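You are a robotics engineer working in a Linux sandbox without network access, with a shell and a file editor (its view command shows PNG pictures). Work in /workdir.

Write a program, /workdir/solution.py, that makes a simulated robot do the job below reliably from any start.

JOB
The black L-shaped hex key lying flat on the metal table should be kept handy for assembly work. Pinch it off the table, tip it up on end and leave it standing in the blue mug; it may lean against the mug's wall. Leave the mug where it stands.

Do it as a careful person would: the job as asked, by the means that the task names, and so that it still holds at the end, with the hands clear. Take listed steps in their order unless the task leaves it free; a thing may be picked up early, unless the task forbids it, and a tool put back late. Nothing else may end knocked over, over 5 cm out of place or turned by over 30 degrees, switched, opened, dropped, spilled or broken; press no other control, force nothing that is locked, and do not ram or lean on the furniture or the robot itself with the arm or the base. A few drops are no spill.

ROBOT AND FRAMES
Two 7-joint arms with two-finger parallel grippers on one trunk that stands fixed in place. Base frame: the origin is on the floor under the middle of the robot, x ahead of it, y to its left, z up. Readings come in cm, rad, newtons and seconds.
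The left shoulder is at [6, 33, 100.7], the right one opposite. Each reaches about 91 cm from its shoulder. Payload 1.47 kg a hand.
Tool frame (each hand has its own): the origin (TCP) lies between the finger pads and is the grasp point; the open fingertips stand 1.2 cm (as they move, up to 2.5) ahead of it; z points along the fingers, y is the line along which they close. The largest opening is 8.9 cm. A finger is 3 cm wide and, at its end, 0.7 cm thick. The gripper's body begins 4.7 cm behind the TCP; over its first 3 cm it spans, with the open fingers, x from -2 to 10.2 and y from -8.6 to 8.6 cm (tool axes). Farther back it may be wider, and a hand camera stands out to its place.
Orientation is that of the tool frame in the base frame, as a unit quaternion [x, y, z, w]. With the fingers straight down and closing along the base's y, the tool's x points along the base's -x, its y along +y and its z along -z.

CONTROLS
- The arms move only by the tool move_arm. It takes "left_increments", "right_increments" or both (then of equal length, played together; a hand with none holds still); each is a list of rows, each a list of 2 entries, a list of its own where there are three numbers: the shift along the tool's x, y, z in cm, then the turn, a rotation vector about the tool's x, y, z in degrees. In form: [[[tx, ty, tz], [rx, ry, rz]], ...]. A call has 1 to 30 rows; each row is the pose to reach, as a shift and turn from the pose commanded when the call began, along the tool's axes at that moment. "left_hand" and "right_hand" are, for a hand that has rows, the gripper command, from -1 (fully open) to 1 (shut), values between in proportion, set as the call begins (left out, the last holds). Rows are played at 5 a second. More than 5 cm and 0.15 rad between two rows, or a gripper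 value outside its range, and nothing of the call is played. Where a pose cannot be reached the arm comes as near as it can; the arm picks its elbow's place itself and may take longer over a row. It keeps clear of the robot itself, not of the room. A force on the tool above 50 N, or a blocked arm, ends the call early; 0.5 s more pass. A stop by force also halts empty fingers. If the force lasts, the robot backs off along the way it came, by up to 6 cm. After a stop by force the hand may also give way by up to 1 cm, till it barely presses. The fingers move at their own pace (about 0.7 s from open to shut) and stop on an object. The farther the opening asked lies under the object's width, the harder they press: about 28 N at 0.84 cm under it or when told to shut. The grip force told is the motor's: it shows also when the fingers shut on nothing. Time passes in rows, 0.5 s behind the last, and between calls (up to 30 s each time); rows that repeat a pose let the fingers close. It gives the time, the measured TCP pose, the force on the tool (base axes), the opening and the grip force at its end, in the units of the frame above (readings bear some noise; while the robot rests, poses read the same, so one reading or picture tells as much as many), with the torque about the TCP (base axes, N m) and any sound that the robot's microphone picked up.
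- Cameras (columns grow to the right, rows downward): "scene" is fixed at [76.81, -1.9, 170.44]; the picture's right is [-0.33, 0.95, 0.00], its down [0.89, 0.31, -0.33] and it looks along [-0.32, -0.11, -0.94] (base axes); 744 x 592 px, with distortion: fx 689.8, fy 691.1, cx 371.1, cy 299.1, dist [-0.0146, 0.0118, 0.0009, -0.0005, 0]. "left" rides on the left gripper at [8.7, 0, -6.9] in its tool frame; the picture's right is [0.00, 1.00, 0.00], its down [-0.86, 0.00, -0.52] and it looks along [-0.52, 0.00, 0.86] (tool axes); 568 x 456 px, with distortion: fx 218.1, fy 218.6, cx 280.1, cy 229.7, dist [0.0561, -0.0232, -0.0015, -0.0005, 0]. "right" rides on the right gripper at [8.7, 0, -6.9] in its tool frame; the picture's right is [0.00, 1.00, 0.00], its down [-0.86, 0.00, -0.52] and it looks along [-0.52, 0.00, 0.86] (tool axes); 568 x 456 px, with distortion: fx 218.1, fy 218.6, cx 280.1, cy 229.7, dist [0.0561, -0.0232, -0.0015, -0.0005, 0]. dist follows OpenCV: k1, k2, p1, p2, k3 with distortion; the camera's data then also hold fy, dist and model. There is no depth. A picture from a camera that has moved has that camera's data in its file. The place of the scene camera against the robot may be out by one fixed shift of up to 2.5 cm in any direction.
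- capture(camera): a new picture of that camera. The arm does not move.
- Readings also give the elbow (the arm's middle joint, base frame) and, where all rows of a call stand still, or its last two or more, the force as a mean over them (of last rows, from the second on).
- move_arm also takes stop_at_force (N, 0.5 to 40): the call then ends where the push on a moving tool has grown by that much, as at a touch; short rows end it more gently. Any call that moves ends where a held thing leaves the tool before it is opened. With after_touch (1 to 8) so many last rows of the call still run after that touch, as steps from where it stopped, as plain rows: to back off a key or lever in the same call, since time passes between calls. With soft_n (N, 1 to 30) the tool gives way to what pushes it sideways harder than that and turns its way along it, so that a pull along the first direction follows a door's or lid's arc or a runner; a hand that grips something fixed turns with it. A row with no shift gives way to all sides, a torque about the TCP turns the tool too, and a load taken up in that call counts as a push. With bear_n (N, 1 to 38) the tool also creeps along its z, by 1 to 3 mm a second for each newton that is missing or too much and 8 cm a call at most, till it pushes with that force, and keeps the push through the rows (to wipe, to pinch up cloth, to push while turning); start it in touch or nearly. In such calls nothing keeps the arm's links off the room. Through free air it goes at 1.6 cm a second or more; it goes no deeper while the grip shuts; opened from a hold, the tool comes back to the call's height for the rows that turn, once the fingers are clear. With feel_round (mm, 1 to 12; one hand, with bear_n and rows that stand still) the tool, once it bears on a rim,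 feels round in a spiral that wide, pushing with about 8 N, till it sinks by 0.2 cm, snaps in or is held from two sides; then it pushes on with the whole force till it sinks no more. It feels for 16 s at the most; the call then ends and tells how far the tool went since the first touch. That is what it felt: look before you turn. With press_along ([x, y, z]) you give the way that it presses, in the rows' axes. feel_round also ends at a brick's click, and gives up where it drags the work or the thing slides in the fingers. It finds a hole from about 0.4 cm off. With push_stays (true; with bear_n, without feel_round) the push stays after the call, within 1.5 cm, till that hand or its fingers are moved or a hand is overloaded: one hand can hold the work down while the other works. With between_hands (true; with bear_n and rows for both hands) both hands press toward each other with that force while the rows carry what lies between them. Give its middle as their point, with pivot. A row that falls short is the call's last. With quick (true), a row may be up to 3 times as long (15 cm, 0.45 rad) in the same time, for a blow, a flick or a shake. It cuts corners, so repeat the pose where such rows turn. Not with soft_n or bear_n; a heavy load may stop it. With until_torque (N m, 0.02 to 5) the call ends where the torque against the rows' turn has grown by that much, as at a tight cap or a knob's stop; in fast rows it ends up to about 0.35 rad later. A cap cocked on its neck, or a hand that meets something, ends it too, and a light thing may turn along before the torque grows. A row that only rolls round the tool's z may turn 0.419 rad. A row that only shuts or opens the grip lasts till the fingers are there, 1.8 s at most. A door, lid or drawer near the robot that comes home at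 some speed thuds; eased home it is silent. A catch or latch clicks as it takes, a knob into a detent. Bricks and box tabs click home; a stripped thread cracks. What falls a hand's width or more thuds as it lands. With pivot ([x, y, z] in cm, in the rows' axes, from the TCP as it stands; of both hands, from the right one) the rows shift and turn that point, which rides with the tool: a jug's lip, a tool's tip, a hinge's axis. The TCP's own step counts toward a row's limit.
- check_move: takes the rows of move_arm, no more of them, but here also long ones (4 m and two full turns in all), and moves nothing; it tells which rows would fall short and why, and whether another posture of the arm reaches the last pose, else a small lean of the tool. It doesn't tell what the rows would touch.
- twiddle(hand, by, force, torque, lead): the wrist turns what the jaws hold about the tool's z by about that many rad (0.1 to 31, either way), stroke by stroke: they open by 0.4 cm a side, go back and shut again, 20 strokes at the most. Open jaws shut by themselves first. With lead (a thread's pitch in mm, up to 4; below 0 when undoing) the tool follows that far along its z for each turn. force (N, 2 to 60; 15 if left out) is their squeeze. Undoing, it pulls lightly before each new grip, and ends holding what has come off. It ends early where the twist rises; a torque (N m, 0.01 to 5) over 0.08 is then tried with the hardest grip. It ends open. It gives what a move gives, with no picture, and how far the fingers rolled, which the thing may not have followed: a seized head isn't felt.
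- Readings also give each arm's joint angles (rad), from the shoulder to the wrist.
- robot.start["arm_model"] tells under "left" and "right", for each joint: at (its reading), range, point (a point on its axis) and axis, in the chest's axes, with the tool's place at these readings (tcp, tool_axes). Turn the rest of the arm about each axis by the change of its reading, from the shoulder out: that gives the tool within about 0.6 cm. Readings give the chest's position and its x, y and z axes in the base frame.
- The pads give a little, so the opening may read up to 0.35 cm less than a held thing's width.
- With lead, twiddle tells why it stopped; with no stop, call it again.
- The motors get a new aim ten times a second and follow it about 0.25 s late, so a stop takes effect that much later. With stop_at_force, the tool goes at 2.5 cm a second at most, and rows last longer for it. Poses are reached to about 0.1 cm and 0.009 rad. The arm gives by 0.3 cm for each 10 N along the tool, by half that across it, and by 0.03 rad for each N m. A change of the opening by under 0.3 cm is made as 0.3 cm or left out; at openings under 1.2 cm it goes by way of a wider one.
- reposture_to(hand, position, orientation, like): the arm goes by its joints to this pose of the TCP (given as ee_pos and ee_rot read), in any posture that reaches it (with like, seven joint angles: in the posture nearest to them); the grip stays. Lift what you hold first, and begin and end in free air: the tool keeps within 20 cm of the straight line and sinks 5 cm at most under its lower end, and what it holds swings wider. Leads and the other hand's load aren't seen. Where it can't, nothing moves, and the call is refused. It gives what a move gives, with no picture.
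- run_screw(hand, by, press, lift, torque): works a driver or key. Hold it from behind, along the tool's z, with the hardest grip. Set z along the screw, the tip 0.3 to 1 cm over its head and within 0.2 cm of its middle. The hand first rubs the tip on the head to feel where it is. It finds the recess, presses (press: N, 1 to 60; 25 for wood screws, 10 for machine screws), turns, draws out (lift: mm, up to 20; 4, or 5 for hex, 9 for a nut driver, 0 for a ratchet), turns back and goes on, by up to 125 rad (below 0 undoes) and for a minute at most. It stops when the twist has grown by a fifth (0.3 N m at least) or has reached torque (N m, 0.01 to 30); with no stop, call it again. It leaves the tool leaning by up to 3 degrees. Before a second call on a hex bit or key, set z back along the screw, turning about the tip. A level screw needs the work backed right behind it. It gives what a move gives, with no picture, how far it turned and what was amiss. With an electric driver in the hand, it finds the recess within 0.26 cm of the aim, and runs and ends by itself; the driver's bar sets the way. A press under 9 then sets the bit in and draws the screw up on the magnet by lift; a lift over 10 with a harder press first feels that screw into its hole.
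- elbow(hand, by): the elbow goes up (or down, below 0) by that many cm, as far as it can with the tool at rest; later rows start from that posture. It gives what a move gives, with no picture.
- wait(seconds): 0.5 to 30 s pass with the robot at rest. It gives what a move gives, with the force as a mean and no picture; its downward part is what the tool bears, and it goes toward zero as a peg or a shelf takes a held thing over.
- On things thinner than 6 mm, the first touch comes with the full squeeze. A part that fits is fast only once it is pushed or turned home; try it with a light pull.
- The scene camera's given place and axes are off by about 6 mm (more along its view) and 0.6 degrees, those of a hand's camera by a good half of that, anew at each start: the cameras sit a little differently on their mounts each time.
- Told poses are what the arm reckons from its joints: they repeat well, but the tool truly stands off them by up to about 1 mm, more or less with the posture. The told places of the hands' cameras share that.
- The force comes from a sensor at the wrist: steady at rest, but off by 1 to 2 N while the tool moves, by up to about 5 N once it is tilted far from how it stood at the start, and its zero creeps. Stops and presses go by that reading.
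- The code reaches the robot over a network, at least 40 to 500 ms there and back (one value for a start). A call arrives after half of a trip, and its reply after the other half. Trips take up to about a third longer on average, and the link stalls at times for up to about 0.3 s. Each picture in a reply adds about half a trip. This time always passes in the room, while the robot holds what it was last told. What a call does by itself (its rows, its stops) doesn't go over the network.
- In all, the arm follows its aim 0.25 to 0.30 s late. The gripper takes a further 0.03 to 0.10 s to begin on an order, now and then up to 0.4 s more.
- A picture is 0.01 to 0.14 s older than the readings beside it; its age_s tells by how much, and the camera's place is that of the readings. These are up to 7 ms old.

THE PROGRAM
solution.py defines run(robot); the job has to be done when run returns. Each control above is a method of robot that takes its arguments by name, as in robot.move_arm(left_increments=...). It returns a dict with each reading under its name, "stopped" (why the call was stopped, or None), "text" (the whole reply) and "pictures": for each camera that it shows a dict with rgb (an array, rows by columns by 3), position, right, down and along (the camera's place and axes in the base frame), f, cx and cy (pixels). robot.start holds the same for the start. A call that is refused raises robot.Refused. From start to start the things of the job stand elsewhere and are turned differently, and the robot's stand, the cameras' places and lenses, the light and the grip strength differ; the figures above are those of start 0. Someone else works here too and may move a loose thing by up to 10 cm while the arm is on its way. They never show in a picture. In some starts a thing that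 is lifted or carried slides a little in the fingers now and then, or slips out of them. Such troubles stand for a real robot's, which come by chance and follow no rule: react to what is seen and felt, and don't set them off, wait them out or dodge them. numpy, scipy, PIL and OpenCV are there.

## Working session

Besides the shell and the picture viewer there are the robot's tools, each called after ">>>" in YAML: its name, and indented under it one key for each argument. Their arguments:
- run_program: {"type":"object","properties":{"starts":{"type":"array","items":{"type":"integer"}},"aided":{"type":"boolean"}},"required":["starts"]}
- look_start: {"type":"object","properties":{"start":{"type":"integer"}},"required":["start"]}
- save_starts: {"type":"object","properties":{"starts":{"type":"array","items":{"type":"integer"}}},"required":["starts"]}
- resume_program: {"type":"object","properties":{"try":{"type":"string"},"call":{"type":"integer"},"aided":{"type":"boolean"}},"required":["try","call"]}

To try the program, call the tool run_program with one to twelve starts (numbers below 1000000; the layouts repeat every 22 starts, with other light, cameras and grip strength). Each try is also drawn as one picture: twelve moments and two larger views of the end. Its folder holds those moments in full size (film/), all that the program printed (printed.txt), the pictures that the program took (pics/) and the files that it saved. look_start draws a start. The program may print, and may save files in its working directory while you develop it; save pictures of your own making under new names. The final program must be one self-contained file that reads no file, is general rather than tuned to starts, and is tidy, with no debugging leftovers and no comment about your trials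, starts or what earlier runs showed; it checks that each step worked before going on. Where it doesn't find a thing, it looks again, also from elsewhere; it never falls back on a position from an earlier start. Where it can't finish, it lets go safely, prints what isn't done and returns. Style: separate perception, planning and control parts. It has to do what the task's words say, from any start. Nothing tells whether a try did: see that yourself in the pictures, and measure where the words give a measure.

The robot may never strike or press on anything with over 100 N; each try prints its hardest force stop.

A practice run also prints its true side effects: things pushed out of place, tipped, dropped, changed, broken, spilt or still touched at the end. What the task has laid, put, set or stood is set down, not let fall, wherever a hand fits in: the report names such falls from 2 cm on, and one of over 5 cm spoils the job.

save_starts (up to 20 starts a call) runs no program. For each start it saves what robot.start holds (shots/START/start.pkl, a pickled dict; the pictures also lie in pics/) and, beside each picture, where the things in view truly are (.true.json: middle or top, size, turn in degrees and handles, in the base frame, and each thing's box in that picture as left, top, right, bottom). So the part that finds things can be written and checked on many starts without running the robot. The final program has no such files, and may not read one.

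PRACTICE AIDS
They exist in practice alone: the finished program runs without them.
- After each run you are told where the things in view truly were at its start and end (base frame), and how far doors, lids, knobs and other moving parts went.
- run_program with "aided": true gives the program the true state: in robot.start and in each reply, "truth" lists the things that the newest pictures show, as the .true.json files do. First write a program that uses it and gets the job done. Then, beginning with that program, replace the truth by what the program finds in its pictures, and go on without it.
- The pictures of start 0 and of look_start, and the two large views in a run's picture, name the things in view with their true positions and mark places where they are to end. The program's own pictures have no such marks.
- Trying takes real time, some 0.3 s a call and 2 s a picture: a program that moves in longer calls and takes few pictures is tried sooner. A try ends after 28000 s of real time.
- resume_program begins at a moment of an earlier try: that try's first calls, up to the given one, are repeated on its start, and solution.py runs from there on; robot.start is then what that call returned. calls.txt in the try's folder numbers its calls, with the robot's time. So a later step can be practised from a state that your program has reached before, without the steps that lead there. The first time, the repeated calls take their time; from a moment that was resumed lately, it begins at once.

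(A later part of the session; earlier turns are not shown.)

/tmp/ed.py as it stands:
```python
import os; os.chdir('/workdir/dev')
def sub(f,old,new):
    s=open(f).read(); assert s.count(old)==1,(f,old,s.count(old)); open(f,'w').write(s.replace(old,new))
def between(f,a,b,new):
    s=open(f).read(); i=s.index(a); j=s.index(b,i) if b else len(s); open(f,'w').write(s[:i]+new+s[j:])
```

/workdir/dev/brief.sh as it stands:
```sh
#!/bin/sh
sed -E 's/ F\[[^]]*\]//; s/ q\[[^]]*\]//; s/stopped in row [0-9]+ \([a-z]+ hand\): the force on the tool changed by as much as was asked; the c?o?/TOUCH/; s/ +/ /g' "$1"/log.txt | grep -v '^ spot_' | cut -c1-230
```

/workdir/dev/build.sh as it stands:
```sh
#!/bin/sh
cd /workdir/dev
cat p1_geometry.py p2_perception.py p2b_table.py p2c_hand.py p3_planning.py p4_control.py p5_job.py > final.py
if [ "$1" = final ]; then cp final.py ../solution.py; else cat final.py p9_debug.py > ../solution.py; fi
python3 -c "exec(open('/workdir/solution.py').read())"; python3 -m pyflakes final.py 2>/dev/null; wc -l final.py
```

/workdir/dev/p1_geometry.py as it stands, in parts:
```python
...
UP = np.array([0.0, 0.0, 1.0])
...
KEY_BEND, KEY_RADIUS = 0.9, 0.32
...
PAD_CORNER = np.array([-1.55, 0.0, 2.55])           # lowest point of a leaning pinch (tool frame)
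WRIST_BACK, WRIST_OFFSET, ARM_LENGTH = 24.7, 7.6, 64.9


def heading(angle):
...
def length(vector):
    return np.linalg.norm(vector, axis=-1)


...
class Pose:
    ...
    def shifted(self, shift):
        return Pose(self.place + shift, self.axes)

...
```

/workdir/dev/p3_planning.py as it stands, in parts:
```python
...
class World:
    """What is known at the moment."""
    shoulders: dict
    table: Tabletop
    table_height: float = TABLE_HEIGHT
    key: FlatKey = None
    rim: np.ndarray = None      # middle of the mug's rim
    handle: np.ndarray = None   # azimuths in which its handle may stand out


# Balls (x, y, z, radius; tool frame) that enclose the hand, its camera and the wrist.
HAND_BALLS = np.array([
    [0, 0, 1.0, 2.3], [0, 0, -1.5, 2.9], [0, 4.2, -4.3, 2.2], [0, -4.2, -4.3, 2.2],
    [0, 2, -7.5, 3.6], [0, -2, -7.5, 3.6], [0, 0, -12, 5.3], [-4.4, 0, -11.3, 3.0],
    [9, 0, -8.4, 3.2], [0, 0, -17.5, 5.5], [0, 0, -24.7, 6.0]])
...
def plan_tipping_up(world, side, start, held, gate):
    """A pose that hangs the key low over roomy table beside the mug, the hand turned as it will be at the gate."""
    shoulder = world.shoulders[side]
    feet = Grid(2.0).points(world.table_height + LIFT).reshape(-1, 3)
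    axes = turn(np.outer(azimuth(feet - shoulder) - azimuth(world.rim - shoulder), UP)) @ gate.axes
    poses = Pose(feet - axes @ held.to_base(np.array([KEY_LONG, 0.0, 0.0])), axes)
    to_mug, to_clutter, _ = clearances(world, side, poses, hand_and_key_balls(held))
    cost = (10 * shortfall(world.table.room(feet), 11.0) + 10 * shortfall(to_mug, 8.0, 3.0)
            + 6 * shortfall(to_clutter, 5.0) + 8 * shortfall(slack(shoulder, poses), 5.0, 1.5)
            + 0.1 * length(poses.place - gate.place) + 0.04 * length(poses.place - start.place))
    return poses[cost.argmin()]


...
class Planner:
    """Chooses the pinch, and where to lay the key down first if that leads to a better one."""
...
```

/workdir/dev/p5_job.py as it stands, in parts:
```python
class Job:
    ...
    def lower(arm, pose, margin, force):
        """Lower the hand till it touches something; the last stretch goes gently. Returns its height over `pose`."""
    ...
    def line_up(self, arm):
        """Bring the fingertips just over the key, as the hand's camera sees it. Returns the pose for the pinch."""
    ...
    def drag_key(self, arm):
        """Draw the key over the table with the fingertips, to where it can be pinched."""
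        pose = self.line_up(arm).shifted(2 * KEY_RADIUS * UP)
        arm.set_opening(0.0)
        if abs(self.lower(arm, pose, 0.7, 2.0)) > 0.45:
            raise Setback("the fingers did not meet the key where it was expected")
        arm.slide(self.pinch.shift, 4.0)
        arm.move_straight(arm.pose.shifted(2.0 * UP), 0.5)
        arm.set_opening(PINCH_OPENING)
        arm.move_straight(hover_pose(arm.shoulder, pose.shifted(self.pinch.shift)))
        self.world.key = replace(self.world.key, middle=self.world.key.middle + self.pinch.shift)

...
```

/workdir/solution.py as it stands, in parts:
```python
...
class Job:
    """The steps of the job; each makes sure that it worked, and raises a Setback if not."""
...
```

View /tmp/a.png

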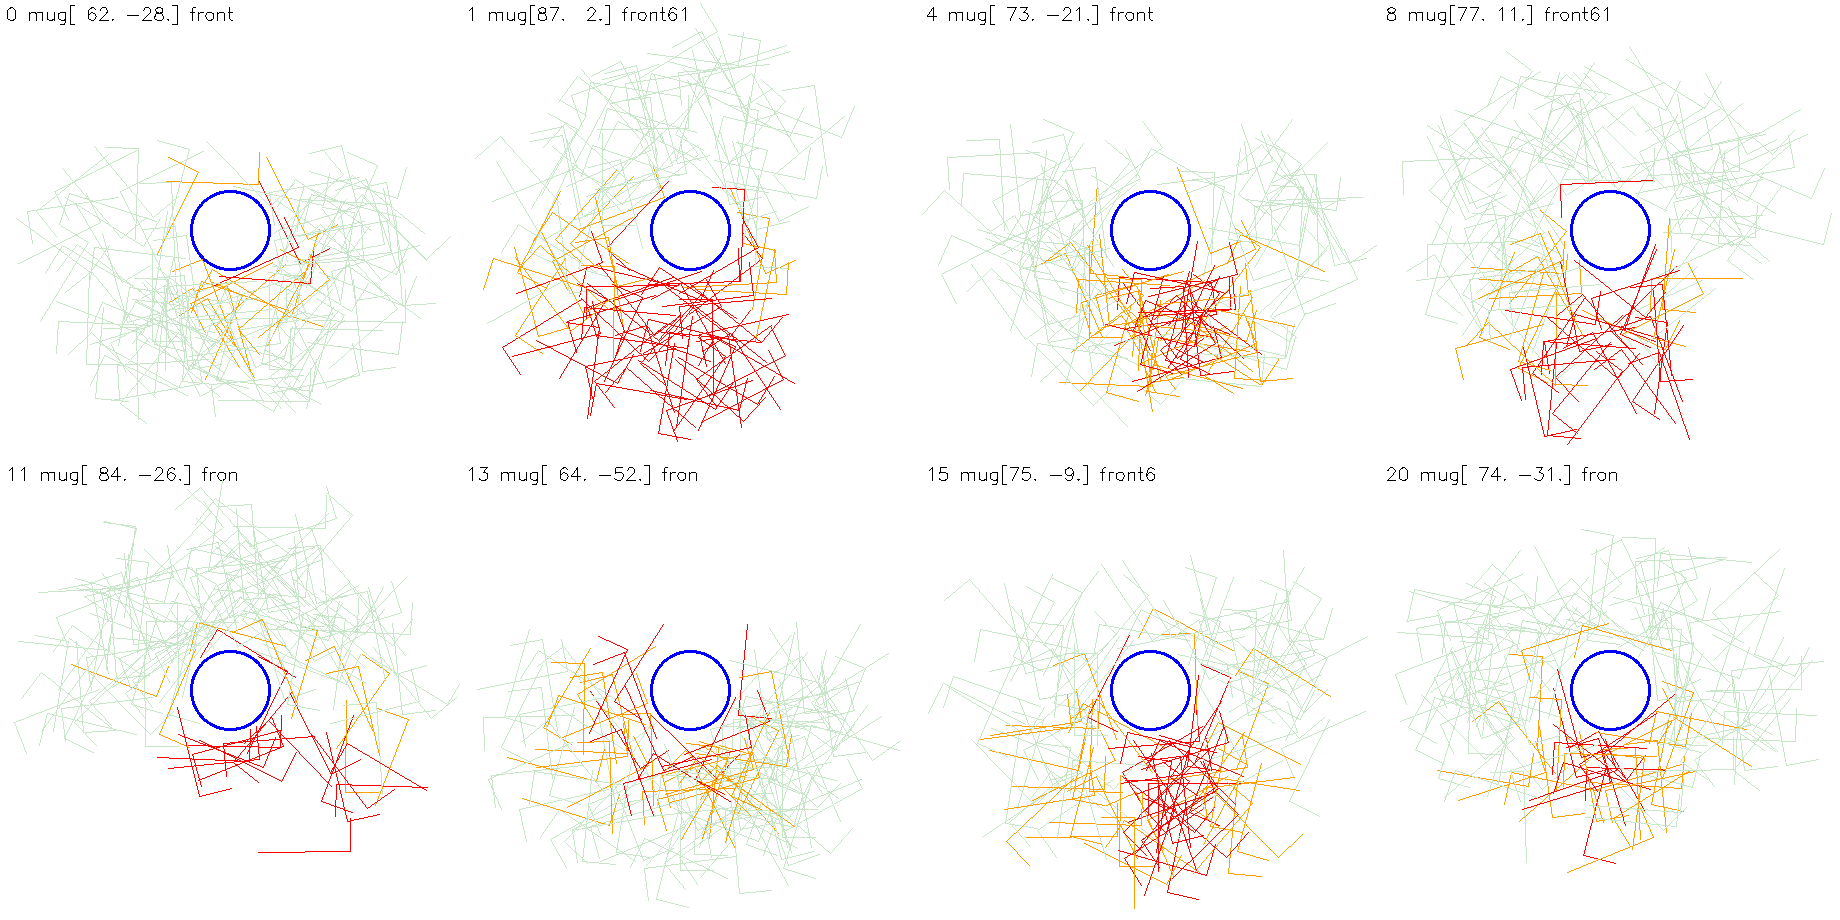

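```bash
cd /workdir; cat > /tmp/e5.py <<'EOF'
exec(open('/tmp/ed.py').read())
s=open('p3_planning.py').read().replace('world.table.room(','world.room('); open('p3_planning.py','w').write(s)
sub('p3_planning.py','''    handle: np.ndarray = None   # azimuths in which its handle may stand out
''','''    handle: np.ndarray = None   # azimuths in which its handle may stand out

    def room(self, points):
        """How far around each point the table is bare and within an arm's reach."""
        nearest = np.min([length((points - shoulder)[..., :2]) for shoulder in self.shoulders.values()], axis=0)
        return np.minimum(self.table.room(points), TABLE_REACH - nearest)
''')
sub('p1_geometry.py','WRIST_BACK, WRIST_OFFSET, ARM_LENGTH = 24.7, 7.6, 64.9\n','WRIST_BACK, WRIST_OFFSET, ARM_LENGTH = 24.7, 7.6, 64.9\nTABLE_REACH = 88.0                                  # of the fingertips, from under the shoulder\n')
EOF
python3 /tmp/e5.py; dev/build.sh; cat >> solution.py <<'EOF'

_bp=Planner.best_pinch; _dk=Job.drag_key; _done=[]
Planner.best_pinch=lambda s,f=None: _bp(s,f) if len(_done)>=2 else None
def _dk2(s,a): _done.append(1); return _dk(s,a)
Job.drag_key=_dk2
EOF
python3 /tmp/t3.py 0 22 | cut -c1-250
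```

```text
1409 final.py
0 r(1.6,f0,p45) sl8.2 cl18/8 up[67.  1.] d30 rm11 [n29 r11 h4 m8.1 c4.5] [n19 r8 h12 m1.5 c8.8] c0.9 sl17.2
1 l(6.3,f180,p25) sl9.6 cl22/4 ->[70. 28.] y75 rm9 [n50 r10 h6 m17.7 c2.0]| l(1.1,f0,p35) sl8.4 cl16/8 up[73. 11.] d16 rm11 [n29 r10 h4 m11.3 c7.5] [n14 r6 h14 m2.1 c7.6] c5.3 sl2.9
2 r(1.6,f0,p45) sl23.1 cl4/10 up[ 67. -11.] d16 rm11 [n31 r11 h4 m3.7 c9.0] [n14 r5 h15 m2.1 c8.0] c1.1 sl11.5
3 r(1.6,f0,p45) sl13.9 cl10/8 up[ 69. -35.] d15 rm12 [n25 r12 h4 m8.5 c7.5] [n14 r5 h15 m2.1 c9.4] c0.8 sl11.5
4 r(9.2,f-90,p40) sl13.6 cl7/12 ->[72.  2.] y75 rm7 [n28 r9 h4 m7.4 c4.2]| r(2.1,f0,p40) sl7.9 cl3/9 up[75. -3.] d18 rm10 [n27 r10 h4 m4.4 c6.1] [n14 r6 h14 m2.1 c9.2] c1.9 sl8.2
5 l(6.3,f180,p35) sl20.1 cl38/17 ->[68. 15.] y75 rm12 [n44 r12 h4 m39.7 c5.1]| r(1.6,f0,p45) sl9.1 cl22/9 up[ 67. -25.] d19 rm11 [n26 r11 h4 m7.8 c6.6] [n15 r6 h14 m2.1 c11.8] c1.0 sl20.0
6 l(1.6,f0,p45) sl20.6 cl23/11 up[67.  3.] d18 rm11 [n35 r14 h4 m8.2 c10.9] [n14 r7 h14 m2.1 c12.7] c1.1 sl4.0
7 r(1.6,f0,p45) sl30.4 cl18/16 up[ 69. -23.] d19 rm12 [n31 r10 h4 m8.0 c6.6] [n15 r6 h14 m2.1 c8.5] c1.2 sl10.3
8 l(1.6,f0,p35) sl5.9 cl1/3 up[71. 25.] d15 rm10 [n26 r10 h4 m2.6 c2.4] [n14 r5 h15 m2.1 c9.7] c2.1 sl4.0
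9 l(6.3,f180,p35) sl24.5 cl22/8 ->[65. 22.] y60 rm7 [n47 r6 h4 m22.3 c2.2]| l(1.6,f0,p45) sl15.9 cl16/3 up[67. -1.] d16 rm10 [n26 r8 h4 m9.2 c3.4] [n14 r5 h14 m2.1 c7.6] c0.9 sl3.4
10 l(6.3,f180,p35) sl23.8 cl38/8 ->[68. 22.] y75 rm11 [n20 r10 h4 m30.8 c4.3]| r(1.6,f0,p45) sl5.3 cl17/9 up[67. -7.] d14 rm11 [n28 r11 h4 m7.5 c8.8] [n14 r5 h15 m2.1 c7.1] c1.1 sl8.2
11 l(5.3,f0,p35) sl9.8 cl40/4 ->[78. 10.] y30 rm12 [n9 r10 h4 m22.0 c3.8]| r(1.6,f0,p45) sl8.0 cl21/13 up[77. -9.] d18 rm11 [n34 r12 h4 m7.9 c7.5] [n14 r6 h14 m2.1 c8.7] c1.7 sl4.4
12 l(1.1,f0,p35) sl2.4 cl10/4 up[75. -5.] d15 rm11 [n35 r11 h4 m5.9 c4.2] [n14 r5 h15 m2.1 c9.5] c5.0 sl3.1
13 l(5.3,f0,p45) sl3.6 cl49/7 ->[78.  8.] y15 rm12 [n32 r11 h4 m44.6 c4.4]| r(1.6,f0,p45) sl8.6 cl38/10 up[ 73. -25.] d28 rm12 [n37 r11 h4 m8.2 c4.1] [n18 r8 h13 m1.5 c9.1] c1.2 sl12.7
14 r(1.6,f0,p45) sl2.6 cl28/5 up[ 77. -23.] d16 rm12 [n30 r9 h4 m8.5 c3.9] [n14 r5 h15 m2.1 c11.5] c1.2 sl8.0
15 l(9.2,f90,p30) sl11.6 cl12/4 ->[75. 32.] y-45 rm9 [n36 r8 h5 m13.5 c1.3]| l(1.6,f0,p45) sl16.0 cl34/2 up[77. 29.] d38 rm10 [n36 r11 h4 m23.3 c2.7] [n22 r5 h17 m2.1 c2.0] c2.5 sl4.4
16 r(9.2,f90,p40) sl5.0 cl9/6 ->[75. -8.] y-30 rm14 [n35 r13 h4 m5.2 c3.1]| r(1.6,f0,p45) sl9.9 cl15/9 up[71. -9.] d21 rm10 [n33 r13 h4 m6.6 c8.1] [n15 r7 h14 m2.1 c6.5] c1.0 sl6.8
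17 l(9.2,f-90,p30) sl6.6 cl28/12 ->[78. 15.] y45 rm12 [n32 r11 h4 m29.7 c6.0]| r(1.6,f0,p45) sl4.9 cl21/10 up[77. -9.] d15 rm11 [n31 r11 h4 m7.8 c8.1] [n14 r5 h15 m2.1 c11.6] c1.2 sl5.4
18 l(6.3,f180,p25) sl21.5 cl7/10 ->[65. 35.] y60 rm10 [n19 r10 h4 m7.5 c5.2]| l(1.6,f0,p45) sl21.2 cl5/11 up[65. 25.] d15 rm10 [n26 r11 h4 m6.4 c7.1] [n14 r4 h15 m2.1 c10.3] c0.9 sl14.3
19 l(1.6,f0,p45) sl11.9 cl11/10 up[71. 27.] d22 rm10 [n28 r10 h4 m6.6 c9.6] [n15 r7 h13 m2.1 c11.4] c0.8 sl6.0
20 r(1.6,f0,p45) sl18.4 cl3/7 up[ 71. -17.] d15 rm10 [n28 r9 h4 m3.1 c7.1] [n14 r5 h15 m2.1 c4.9] c0.9 sl8.3
21 r(1.6,f0,p45) sl20.2 cl13/15 up[73. -7.] d15 rm10 [n31 r9 h4 m7.9 c8.7] [n14 r5 h15 m2.1 c7.8] c1.2 sl4.2
```

>>> run_program:
  starts: [2,18]
  aided: true

```text
start 2: the program ran to its end; ended at 140 s after 63 calls; force stops 0; side effects: none; picture: runs/010_start2/film.png
truly, at the start (base frame, cm): large hex key middle [66.7, -8.8, 85.3], turned 48.0 degrees; mug top [70.5, -26.4, 85.7], turned 48.0 degrees
truly, at the end (base frame, cm): large hex key middle [71.1, -27.6, 90.3], turned 138.0 degrees; mug top [70.5, -26.4, 85.7], turned 48.0 degrees
truly, parts that move: browning dial turns from 0 (shut) to 240 (open) degrees: 0 at the start, 0 to 0 on the way, 0 at the end; waffle iron lid turns from 0 (shut) to 100 (open) degrees: -0 at the start, -0 to -0 on the way, -0 at the end
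The hex key stands in the mug.

start 18: the program ran to its end; ended at 195 s after 83 calls; force stops 0; side effects: none; picture: runs/010_start18/film.png
truly, at the start (base frame, cm): large hex key middle [61.6, 25.2, 85.3], turned 125.0 degrees; mug top [63.7, 10.3, 85.7], turned -129.0 degrees; mug middle [62.6, 8.9, 89.7], turned -129.0 degrees
truly, at the end (base frame, cm): large hex key middle [63.4, 9.4, 90.2], turned 113.0 degrees; mug top [63.7, 10.3, 85.7], turned -129.0 degrees
truly, parts that move: cabinet latch turns from 0 (shut) to 90 (open) degrees: -0 at the start, -0 to -0 on the way, -0 at the end; control cabinet door turns from 0 (shut) to 115 (open) degrees: 0 at the start, 0 to 0 on the way, 0 at the end; near organiser lid turns from 0 (shut) to 105 (open) degrees: -0 at the start, -0 to -0 on the way, -0 at the end; near organiser front clip turns from 0 (shut) to 75 (open) degrees: 0 at the start, 0 to 0 on the way, 0 at the end
The hex key stands in the mug.
```

```bash
cd /workdir; for s in 2 18; do grep -A18 '> drag_key' runs/010_start$s/log.txt | sed -E 's/ q\[[^]]*\]//; s/stopped in row [0-9]+ \([a-z]+ hand\): the force on the tool changed by as much as was asked; the c?o?/TOUCH/; s/ +/ /g; s/ MUG.*//' | cut -c1-170; grep 'best_drag\|Setback' runs/010_start$s/log.txt; done; dev/brief.sh runs/010_start2 | sed -n '/> tip_up/,$p' | sed 's/ MUG.*//'
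```

```text
 > drag_key
 24 move l n4 f -> [ 64.8,-12.6,101.9] w2.35 F[-0.3, 0.3, 0.4] KEY [66.7, -8.8, 85.3] y48.0 t0 z[85.0, 85.6]
 29 move l n20 f4.0 -> [ 64.8,-12.7, 92. ] w2.35 F[ 0.1,-0.1, 0.6] KEY [66.7, -8.8, 85.3] y48.0 t0 z[85.0, 85.6]
 30 move l n3 f4.0 -> [ 64.7,-12.7, 90.4] w2.35 F[0.4,0.1,0.5] KEY [66.7, -8.8, 85.3] y48.0 t0 z[85.0, 85.6]
 pic 2 left KEY [66.7, -8.8, 85.3] y48.0 t0 z[85.0, 85.6]
 measure_camera_shift [ 0.09 -0.55 -0.63]
 measure_key key([67.6,-9.9,85.3],48,1) 0.97
 track_key key([67.6,-9.9,85.3],48,1)
 32 move l n1 f -> [ 64.7,-12.7, 90. ] w2.35 F[0.1,0.2,0.6] KEY [66.7, -8.8, 85.3] y48.0 t0 z[85.0, 85.6]
 34 move l n4 f -> [ 64.7,-12.6, 89.9] w0.00 F[-0.1, 0.2, 0.4] KEY [66.7, -8.8, 85.3] y48.0 t0 z[85.0, 85.6]
 34 move l n2 f4.0 -> [ 64.7,-12.8, 89.2] w0.00 F[-0.3, 0.2, 0.5] KEY [66.7, -8.8, 85.3] y48.0 t0 z[85.0, 85.6]
 37 move l n14 f2.0 -> [ 64.7,-12.7, 88.4] w0.00 F[-0.3, 0.3, 1.4] TOUCH KEY [66.7, -8.8, 85.3] y48.0 t0 z[85.0, 85.6]
 lower -0.15
 39 move l n7 f -> [ 61.8,-12.7, 88.4] w0.00 F[1.5,0.1,3.8] KEY [63.9, -8.8, 85.3] y48.0 t0 z[85.0, 85.6]
 41 move l n5 f -> [ 61.6,-12.6, 90.2] w0.00 F[0. ,0.1,0.5] KEY [63.8, -8.8, 85.3] y48.0 t0 z[85.0, 85.6]
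 42 move l n4 f -> [ 61.6,-12.6, 90.2] w2.39 F[-0.1,-0.1, 0.3] KEY [63.8, -8.8, 85.3] y48.0 t0 z[85.0, 85.6]
 45 move l n9 f -> [ 61.7,-12.7,102.6] w2.39 F[-0.3, 0.2, 0.2] KEY [63.8, -8.8, 85.3] y48.0 t0 z[85.0, 85.6]
 > approach
 best_drag left(0.8,0.0,f-60,p40)[-0.5,-3. , 0. ]
--
 > drag_key
 52 move l n4 f -> [ 61.8,-12.6,101.9] w2.39 F[0. ,0.3,0.7] KEY [63.8, -8.8, 85.3] y48.0 t0 z[85.0, 85.6]
 56 move l n20 f4.0 -> [ 61.8,-12.7, 92. ] w2.39 F[0.3,0.5,0.6] KEY [63.8, -8.8, 85.3] y48.0 t0 z[85.0, 85.6]
 58 move l n3 f4.0 -> [ 61.8,-12.7, 90.4] w2.39 F[-0.1, 0. , 0.5] KEY [63.8, -8.8, 85.3] y48.0 t0 z[85.0, 85.6]
 pic 4 left KEY [63.8, -8.8, 85.3] y48.0 t0 z[85.0, 85.6]
 measure_camera_shift [ 0.06 -0.57 -0.6 ]
 measure_key key([ 64.7,-10. , 85.3],48,1) 0.97
 track_key key([ 64.7,-10. , 85.3],48,1)
 59 move l n1 f -> [ 61.8,-12.6, 90. ] w2.39 F[0.2,0.1,0.7] KEY [63.8, -8.8, 85.3] y48.0 t0 z[85.0, 85.6]
 61 move l n4 f -> [ 61.7,-12.6, 90. ] w0.00 F[-0.1, 0.2, 0.6] KEY [63.8, -8.8, 85.3] y48.0 t0 z[85.0, 85.6]
 62 move l n2 f4.0 -> [ 61.7,-12.7, 89.2] w0.00 F[0.4,0.2,0.6] KEY [63.8, -8.8, 85.3] y48.0 t0 z[85.0, 85.6]
 64 move l n14 f2.0 -> [ 61.7,-12.7, 88.5] w0.00 F[0.2,0.3,1.2] TOUCH KEY [63.8, -8.8, 85.3] y48.0 t0 z[85.0, 85.6]
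 lower -0.14
 66 move l n7 f -> [ 61.1,-15.7, 88.4] w0.00 F[-0.3, 0.7, 3.3] KEY [63.2, -11.7, 85.3] y48.0 t0 z[85.0, 85.6]
 68 move l n5 f -> [ 61.1,-15.6, 90.2] w0.00 F[0.3,0.2,0.4] KEY [63.2, -11.7, 85.3] y48.0 t0 z[85.0, 85.6]
 70 move l n4 f -> [ 61.1,-15.6, 90.2] w2.39 F[0.2,0.2,0.2] KEY [63.2, -11.7, 85.3] y48.0 t0 z[85.0, 85.6]
 72 move l n9 f -> [ 61.2,-15.6,102.7] w2.39 F[0. ,0.7,1.1] KEY [63.2, -11.7, 85.3] y48.0 t0 z[85.0, 85.6]
 > approach
 best_pinch right(1.6,0.0,f0,p45)
    best_drag left(0.8,0.0,f-60,p40)[-2.8,-1. , 0. ]
    best_drag left(0.8,0.0,f-60,p40)[-3.,-0., 0.]
    best_drag left(0.8,0.0,f-60,p40)[-0.5,-3. , 0. ]
    best_drag left(0.8,0.0,f-60,p40)[-0.5,-3. , 0. ]
 > drag_key
 31 move l n4 f -> [ 65. , 23.3,102. ] w2.37 F[-0.3, 0.4,-0.3] KEY [61.6, 25.2, 85.3] y125.0 t0 z[85.0, 85.6]
 36 move l n20 f4.0 -> [65. ,23.2,92.4] w2.37 F[-0.6, 0.2,-0.2] KEY [61.6, 25.2, 85.3] y125.0 t0 z[85.0, 85.6]
 38 move l n4 f4.0 -> [65. ,23.2,90.4] w2.37 F[-0.5, 0.5, 0.3] KEY [61.6, 25.2, 85.3] y125.0 t0 z[85.0, 85.6]
 pic 2 left KEY [61.6, 25.2, 85.3] y125.0 t0 z[85.0, 85.6]
 measure_camera_shift [ 0. -0.39 0.36]
 measure_key key([62.8,26. ,85.3],125,1) 0.96
 track_key key([62.8,26. ,85.3],125,1)
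 39 move l n1 f -> [64.9,23.4,90. ] w2.37 F[-0.5, 0.3, 0.2] KEY [61.6, 25.2, 85.3] y125.0 t0 z[85.0, 85.6]
 41 move l n4 f -> [64.9,23.4,90. ] w0.00 F[-0.3, 0.2, 0. ] KEY [61.6, 25.2, 85.3] y125.0 t0 z[85.0, 85.6]
 42 move l n2 f4.0 -> [65. ,23.2,89.3] w0.00 F[-0.5, 0.3, 0.1] KEY [61.6, 25.2, 85.3] y125.0 t0 z[85.0, 85.6]
 45 move l n15 f2.0 -> [65. ,23.4,88.3] w0.00 F[-0.5, 0.3, 0.9] TOUCH KEY [61.6, 25.2, 85.3] y125.0 t0 z[85.0, 85.6]
 lower -0.24
 47 move l n7 f -> [68. ,23.4,88.3] w0.00 F[-2.1, 0.6, 4.9] KEY [64.5, 25.1, 85.3] y126.0 t0 z[85.0, 85.6]
 49 move l n5 f -> [68.1,23.4,90.1] w0.00 F[-0.7, 0.1,-0.3] KEY [64.5, 25.1, 85.3] y126.0 t0 z[85.0, 85.6]
 51 move l n4 f -> [68.1,23.4,90.1] w2.39 F[-0.6, 0. ,-0.1] KEY [64.5, 25.1, 85.3] y126.0 t0 z[85.0, 85.6]
 54 move l n9 f -> [ 68. , 23.3,102.7] w2.39 F[-0.3, 0.3,-0.3] KEY [64.5, 25.1, 85.3] y126.0 t0 z[85.0, 85.6]
 > approach
 best_drag left(0.8,0.0,f150,p40)[ 0.5,-3. , 0. ]
--
 > drag_key
 62 move l n4 f -> [ 68. , 23.4,101.9] w2.39 F[-0.7, 0.5,-0.1] KEY [64.5, 25.1, 85.3] y126.0 t0 z[85.0, 85.6]
 66 move l n20 f4.0 -> [67.9,23.3,92. ] w2.39 F[-0.3, 0.5, 0.1] KEY [64.5, 25.1, 85.3] y126.0 t0 z[85.0, 85.6]
 68 move l n3 f4.0 -> [67.9,23.4,90.4] w2.39 F[-0.7, 0.4, 0. ] KEY [64.5, 25.1, 85.3] y126.0 t0 z[85.0, 85.6]
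 pic 4 left KEY [64.5, 25.1, 85.3] y126.0 t0 z[85.0, 85.6]
 measure_camera_shift [-0.12 -0.37 0.38]
 measure_key key([65.7,26. ,85.3],126,1) 0.88
 track_key key([65.7,26. ,85.3],126,1)
 70 move l n1 f -> [67.9,23.3,90. ] w2.39 F[-0.5, 0.3, 0.2] KEY [64.5, 25.1, 85.3] y126.0 t0 z[85.0, 85.6]
 72 move l n4 f -> [67.9,23.3,90. ] w0.00 F[-0.5, 0.4, 0.2] KEY [64.5, 25.1, 85.3] y126.0 t0 z[85.0, 85.6]
 73 move l n2 f4.0 -> [68. ,23.3,89.3] w0.00 F[-0.5, 0.5, 0. ] KEY [64.5, 25.1, 85.3] y126.0 t0 z[85.0, 85.6]
 76 move l n15 f2.0 -> [67.9,23.4,88.4] w0.00 F[-0.6, 0.5, 0.3] TOUCH KEY [64.6, 25.1, 85.3] y126.0 t0 z[85.0, 85.6]
 lower -0.23
 78 move l n6 f -> [68.5,20.6,88.3] w0.00 F[-0.1, 2.2, 4.6] KEY [65.1, 22.5, 85.3] y126.0 t0 z[85.0, 85.6]
 80 move l n5 f -> [68.4,20.4,90.1] w0.00 F[-0.5, 0.5,-0.4] KEY [65.1, 22.4, 85.3] y125.0 t0 z[85.0, 85.6]
 81 move l n4 f -> [68.4,20.4,90.1] w2.39 F[-0.3, 0.3,-0.2] KEY [65.1, 22.4, 85.3] y125.0 t0 z[85.0, 85.6]
 84 move l n9 f -> [ 68.4, 20.5,102.5] w2.39 F[-0.5, 0.5,-0.1] KEY [65.1, 22.4, 85.3] y125.0 t0 z[85.0, 85.6]
 > approach
 best_pinch left(6.3,0.0,f180,p35)
    best_drag left(0.8,0.0,f150,p40)[ 2.8,-1. , 0. ]
    best_drag left(0.8,0.0,f150,p40)[3.,0.,0.]
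    best_drag left(0.8,0.0,f150,p40)[ 0.5,-3. , 0. ]
    best_drag left(0.8,0.0,f150,p40)[ 0.5,-3. , 0. ]
 > tip_up
 pic 7 right KEY [63.2, -11.7, 88.8] y48.0 t0 z[88.5, 89.1]
 measure_held_key pose([-2.46 0.02 1.19] x[0.71 0. 0.71] y[ 0.02 -1. -0.02])
 pic 8 scene KEY [63.2, -11.7, 88.8] y48.0 t0 z[88.5, 89.1]
 measure_mug [ 70.72 -26.47 94.5 ] 0.77
 measure_mug [ 55. -19.13 94.5 ] 0.06
 measure_mug [ 78.22 -24.46 94.5 ] 0.16
 112 move r n16 f -> [ 64.1,-14.4, 95.9] w0.71 KEY [64.9, -13.0, 91.3] y76.0 t50 z[87.5, 95.1]
 116 move r n15 f -> [ 66.2,-13.5, 97.1] w0.71 KEY [67.0, -15.1, 92.6] y132.0 t76 z[87.7, 97.4]
 pic 9 right KEY [67.0, -15.1, 92.6] y132.0 t76 z[87.8, 97.4]
 measure_held_key pose([-2.5 0.1 1.16] x[0.71 0.01 0.7 ] y[ 0.03 -1. -0.01])
 > stand_in_mug
 > bring_to_mug
 120 move r n14 f -> [ 70.5,-25.9,106.3] w0.71 KEY [71.0, -27.8, 101.8] y121.0 t77 z[97.0, 106.6]
 pic 10 right KEY [70.9, -27.8, 101.8] y121.0 t77 z[97.0, 106.6]
 measure_held_key pose([-2.48 0.12 1.18] x[0.71 0.01 0.7 ] y[ 0.03 -1. -0.02])
 measure_mug [ 70.48 -26.23 94.5 ] 0.6
 measure_mug [ 98.94 -33.63 94.5 ] 0.16
 122 move r n2 f -> [ 70.2,-25.7,105.3] w0.71 KEY [70.7, -27.5, 100.8] y121.0 t77 z[96.0, 105.6]
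 126 move r n17 f4.0 -> [ 70.2,-25.7, 96.9] w0.71 KEY [70.7, -27.5, 92.4] y119.0 t77 z[87.6, 97.2]
 130 move r n20 f1.5 -> [ 70.2,-25.7, 95. ] w0.71 TOUCHKEY [70.7, -27.5, 90.5] y120.0 t77 z[85.6, 95.3]
 lower 0.1
 132 move r n4 f -> [ 70.2,-25.7, 95. ] w1.68 KEY [71.1, -27.6, 90.3] y138.0 t75 z[85.5, 95.2]
 134 move r n9 f -> [ 70.2,-25.7, 98.4] w1.68 KEY [71.1, -27.6, 90.3] y138.0 t75 z[85.5, 95.2]
 136 move r n8 f -> [ 66.9,-26.6,109.1] w1.68 KEY [71.1, -27.6, 90.3] y138.0 t75 z[85.5, 95.2]
 pic 11 right KEY [71.1, -27.6, 90.3] y138.0 t75 z[85.5, 95.2]
 measure_mug [ 70.43 -26.28 94.5 ] 0.79
 measure_mug [ 66.9 -19.03 94.5 ] 0.04
 key_stands_in_mug True
The hex key stands in the mug.
 > clear_hands
 140 repo r n0 f -> [ 39. ,-55.6,115.7] w1.68 KEY [71.1, -27.6, 90.3] y138.0 t75 z[85.5, 95.2]
```

View /workdir/runs/010_start18/film.png

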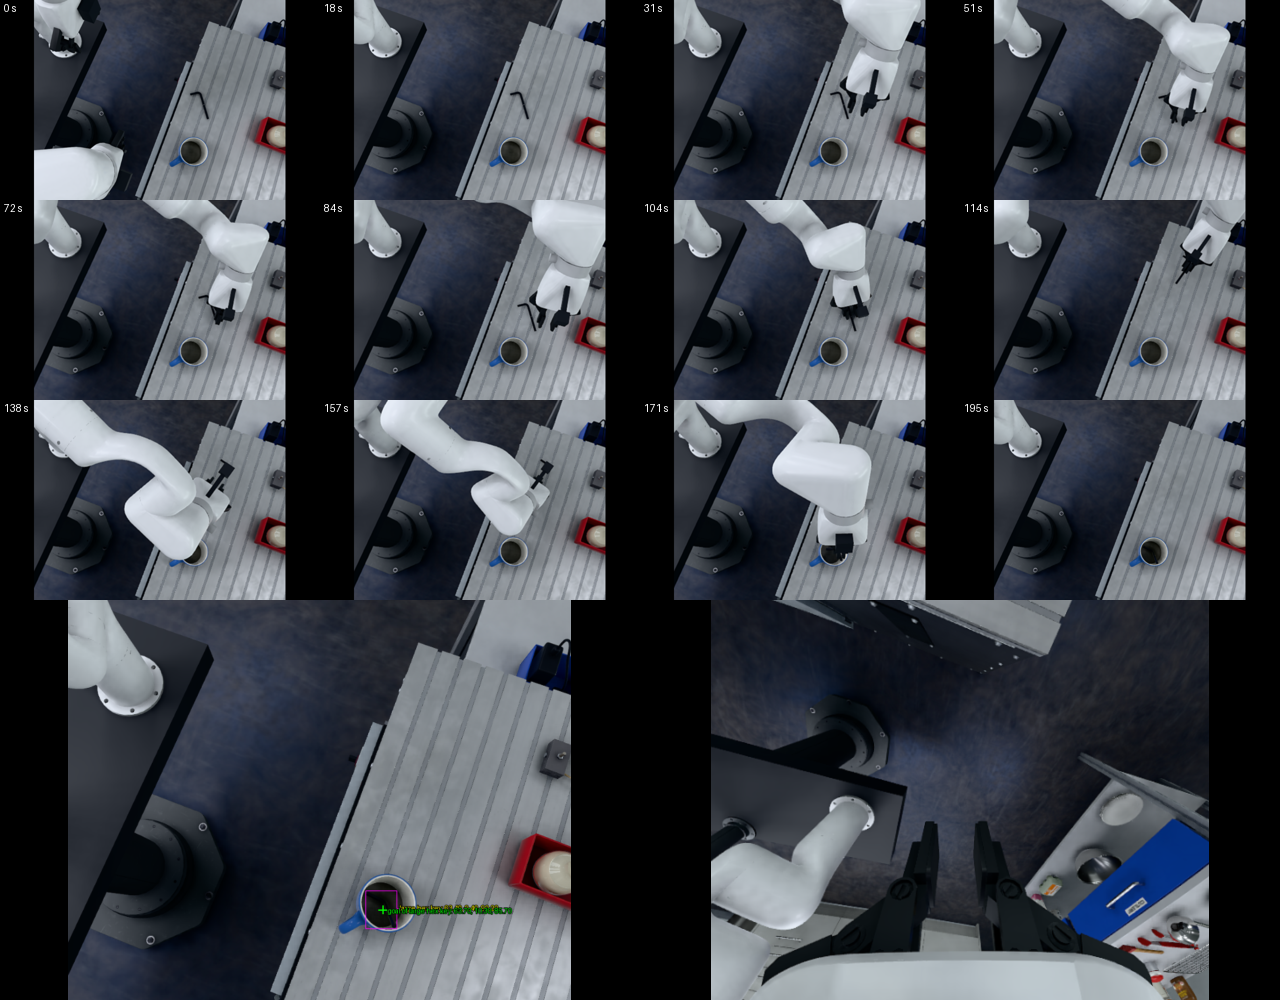

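```bash
cd /workdir; cat > /tmp/e6.py <<'EOF'
exec(open('/tmp/ed.py').read())
sub('p5_job.py','pose = self.line_up(arm).shifted(2 * KEY_RADIUS * UP)','pose = self.line_up(arm).shifted(1.6 * KEY_RADIUS * UP)')
sub('p5_job.py','if abs(self.lower(arm, pose, 0.7, 2.0)) > 0.45:','if abs(self.lower(arm, pose, 0.7, 2.0)) > 0.4:')
EOF
python3 /tmp/e6.py; dev/build.sh
```

```text
1409 final.py
```

>>> run_program:
  starts: [13,11,20,8,9,15,4,12]
  aided: true

```text
start 13: the program ran to its end; ended at 733 s after 323 calls; force stops 0; side effects: none; picture: runs/011_start13/film.png
truly, at the start (base frame, cm): large hex key middle [79.7, 6.7, 85.3], turned -75.0 degrees; mug top [63.8, -51.5, 85.7], turned -72.0 degrees; mug middle [64.4, -53.2, 89.7], turned -72.0 degrees
truly, at the end (base frame, cm): large hex key middle [64.5, -51.5, 90.3], turned 112.0 degrees; mug middle [64.4, -53.2, 89.7], turned -72.0 degrees
truly, parts that move: cabinet latch turns from 0 (shut) to 90 (open) degrees: -0 at the start, -0 to -0 on the way, -0 at the end; browning dial turns from 0 (shut) to 240 (open) degrees: 0 at the start, 0 to 0 on the way, 0 at the end; waffle iron lid turns from 0 (shut) to 100 (open) degrees: -0 at the start, -0 to -0 on the way, -0 at the end
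Setback: the key is not under the fingers.
Setback: the key is not in the fingers.
Setback: the key is not in the fingers.
Setback: the key is not in the fingers.
Setback: the key is not in the fingers.
Setback: the key does not get within reach of the mug.
Setback: the key is not in the fingers.
Setback: the key is not in the fingers.
The hex key stands in the mug.

start 11: the program ran to its end; ended at 360 s after 151 calls; force stops 0; side effects: none; picture: runs/011_start11/film.png
truly, at the start (base frame, cm): large hex key middle [80.8, 29.1, 85.3], turned 3.0 degrees; mug top [84.4, -25.7, 85.7], turned 97.0 degrees
truly, at the end (base frame, cm): large hex key middle [84.7, -25.7, 90.4], turned -138.0 degrees; mug top [84.4, -25.7, 85.7], turned 97.0 degrees
truly, parts that move: cabinet latch turns from 0 (shut) to 90 (open) degrees: -0 at the start, -0 to -0 on the way, -0 at the end; near organiser lid turns from 0 (shut) to 105 (open) degrees: -0 at the start, -0 to -0 on the way, -0 at the end; near organiser front clip turns from 0 (shut) to 75 (open) degrees: 0 at the start, 0 to 0 on the way, 0 at the end; near organiser rear clip turns from 0 (shut) to 75 (open) degrees: 0 at the start, 0 to 0 on the way, 0 at the end; control cabinet door turns from 0 (shut) to 115 (open) degrees: 0 at the start, 0 to 0 on the way, 0 at the end; waffle iron lid turns from 0 (shut) to 100 (open) degrees: -0 at the start, -0 to -0 on the way, -0 at the end
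Setback: the key is not under the fingers.
Setback: the key is not in the fingers.
Setback: the key is not in the fingers.
Setback: the key is not in the fingers.
Setback: the key is not in the fingers.
The hex key stands in the mug.

start 20: the program ran to its end; ended at 154 s after 72 calls; force stops 0; side effects: none; picture: runs/011_start20/film.png
truly, at the start (base frame, cm): large hex key middle [65.3, -16.1, 85.3], turned 71.0 degrees; mug top [74.3, -31.3, 85.7], turned -101.0 degrees; mug middle [73.9, -33.1, 89.7], turned -101.0 degrees
truly, at the end (base frame, cm): large hex key middle [74.8, -30.4, 89.8], turned -174.0 degrees; mug top [74.3, -31.3, 85.7], turned -101.0 degrees
truly, parts that move: browning dial turns from 0 (shut) to 240 (open) degrees: 0 at the start, 0 to 0 on the way, 0 at the end; waffle iron lid turns from 0 (shut) to 100 (open) degrees: -0 at the start, -0 to -0 on the way, -0 at the end
Setback: the key is not in the fingers.
The hex key stands in the mug.

start 8: the program ran to its end; ended at 209 s after 97 calls; force stops 0; side effects: none; picture: runs/011_start8/film.png
truly, at the start (base frame, cm): large hex key middle [77.2, 29.0, 85.3], turned 58.0 degrees; mug top [76.7, 10.9, 85.7], turned 37.0 degrees
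truly, at the end (base frame, cm): large hex key middle [76.9, 9.7, 90.3], turned 126.0 degrees; mug top [76.7, 10.9, 85.7], turned 37.0 degrees
truly, parts that move: cabinet latch turns from 0 (shut) to 90 (open) degrees: -0 at the start, -0 to -0 on the way, -0 at the end; near organiser lid turns from 0 (shut) to 105 (open) degrees: -0 at the start, -0 to -0 on the way, -0 at the end; near organiser front clip turns from 0 (shut) to 75 (open) degrees: 0 at the start, 0 to 0 on the way, 0 at the end
Setback: the key is not under the fingers.
Setback: the key is not in the fingers.
Setback: the key is not in the fingers.
The hex key stands in the mug.

start 9: the program ran to its end; ended at 151 s after 66 calls; force stops 0; side effects: none; picture: runs/011_start9/film.png
truly, at the start (base frame, cm): large hex key middle [59.8, 16.0, 85.3], turned -144.0 degrees; mug top [63.4, -16.5, 85.7], turned -120.0 degrees; mug middle [62.5, -18.1, 89.7], turned -120.0 degrees
truly, at the end (base frame, cm): large hex key middle [64.4, -16.8, 90.2], turned 143.0 degrees; mug top [63.4, -16.5, 85.7], turned -120.0 degrees
truly, parts that move: cabinet latch turns from 0 (shut) to 90 (open) degrees: -0 at the start, -0 to -0 on the way, -0 at the end; control cabinet door turns from 0 (shut) to 115 (open) degrees: 0 at the start, 0 to 0 on the way, 0 at the end
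Setback: the key is not in the fingers.
Setback: the key is not under the fingers.
The hex key stands in the mug.

start 15: the program ran to its end; ended at 318 s after 132 calls; force stops 0; side effects: none; picture: runs/011_start15/film.png
truly, at the start (base frame, cm): large hex key middle [73.2, 16.4, 85.3], turned -165.0 degrees; mug top [75.4, -9.6, 85.7], turned 87.0 degrees
truly, at the end (base frame, cm): large hex key middle [76.4, -9.5, 90.5], turned -116.0 degrees; mug top [75.4, -9.6, 85.7], turned 87.0 degrees
truly, parts that move: cabinet latch turns from 0 (shut) to 90 (open) degrees: -0 at the start, -0 to -0 on the way, -0 at the end; control cabinet door turns from 0 (shut) to 115 (open) degrees: 0 at the start, 0 to 0 on the way, 0 at the end
Setback: the key is not in the fingers.
Setback: the key is not in the fingers.
Setback: the key is not in the fingers.
Setback: the key is not in the fingers.
The hex key stands in the mug.

start 4: the program ran to its end; ended at 125 s after 54 calls; force stops 0; side effects: none; picture: runs/011_start4/film.png
truly, at the start (base frame, cm): large hex key middle [72.2, -1.7, 85.3], turned 158.0 degrees; mug top [73.4, -20.6, 85.7], turned 70.0 degrees
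truly, at the end (base frame, cm): large hex key middle [73.3, -21.4, 89.7], turned 131.0 degrees; mug top [73.4, -20.6, 85.7], turned 70.0 degrees
truly, parts that move: control cabinet door turns from 0 (shut) to 115 (open) degrees: 0 at the start, 0 to 0 on the way, 0 at the end; cabinet latch turns from 0 (shut) to 90 (open) degrees: -0 at the start, -0 to -0 on the way, -0 at the end
The hex key stands in the mug.

start 12: the program ran to its end; ended at 80 s after 36 calls; force stops 0; side effects: none; picture: runs/011_start12/film.png
truly, at the start (base frame, cm): large hex key middle [75.3, -5.1, 85.3], turned -86.0 degrees; mug top [73.3, -20.0, 85.7], turned -85.0 degrees
truly, at the end (base frame, cm): large hex key middle [72.9, -19.3, 90.1], turned -56.0 degrees; mug top [73.3, -20.0, 85.7], turned -85.0 degrees
The hex key stands in the mug.
```

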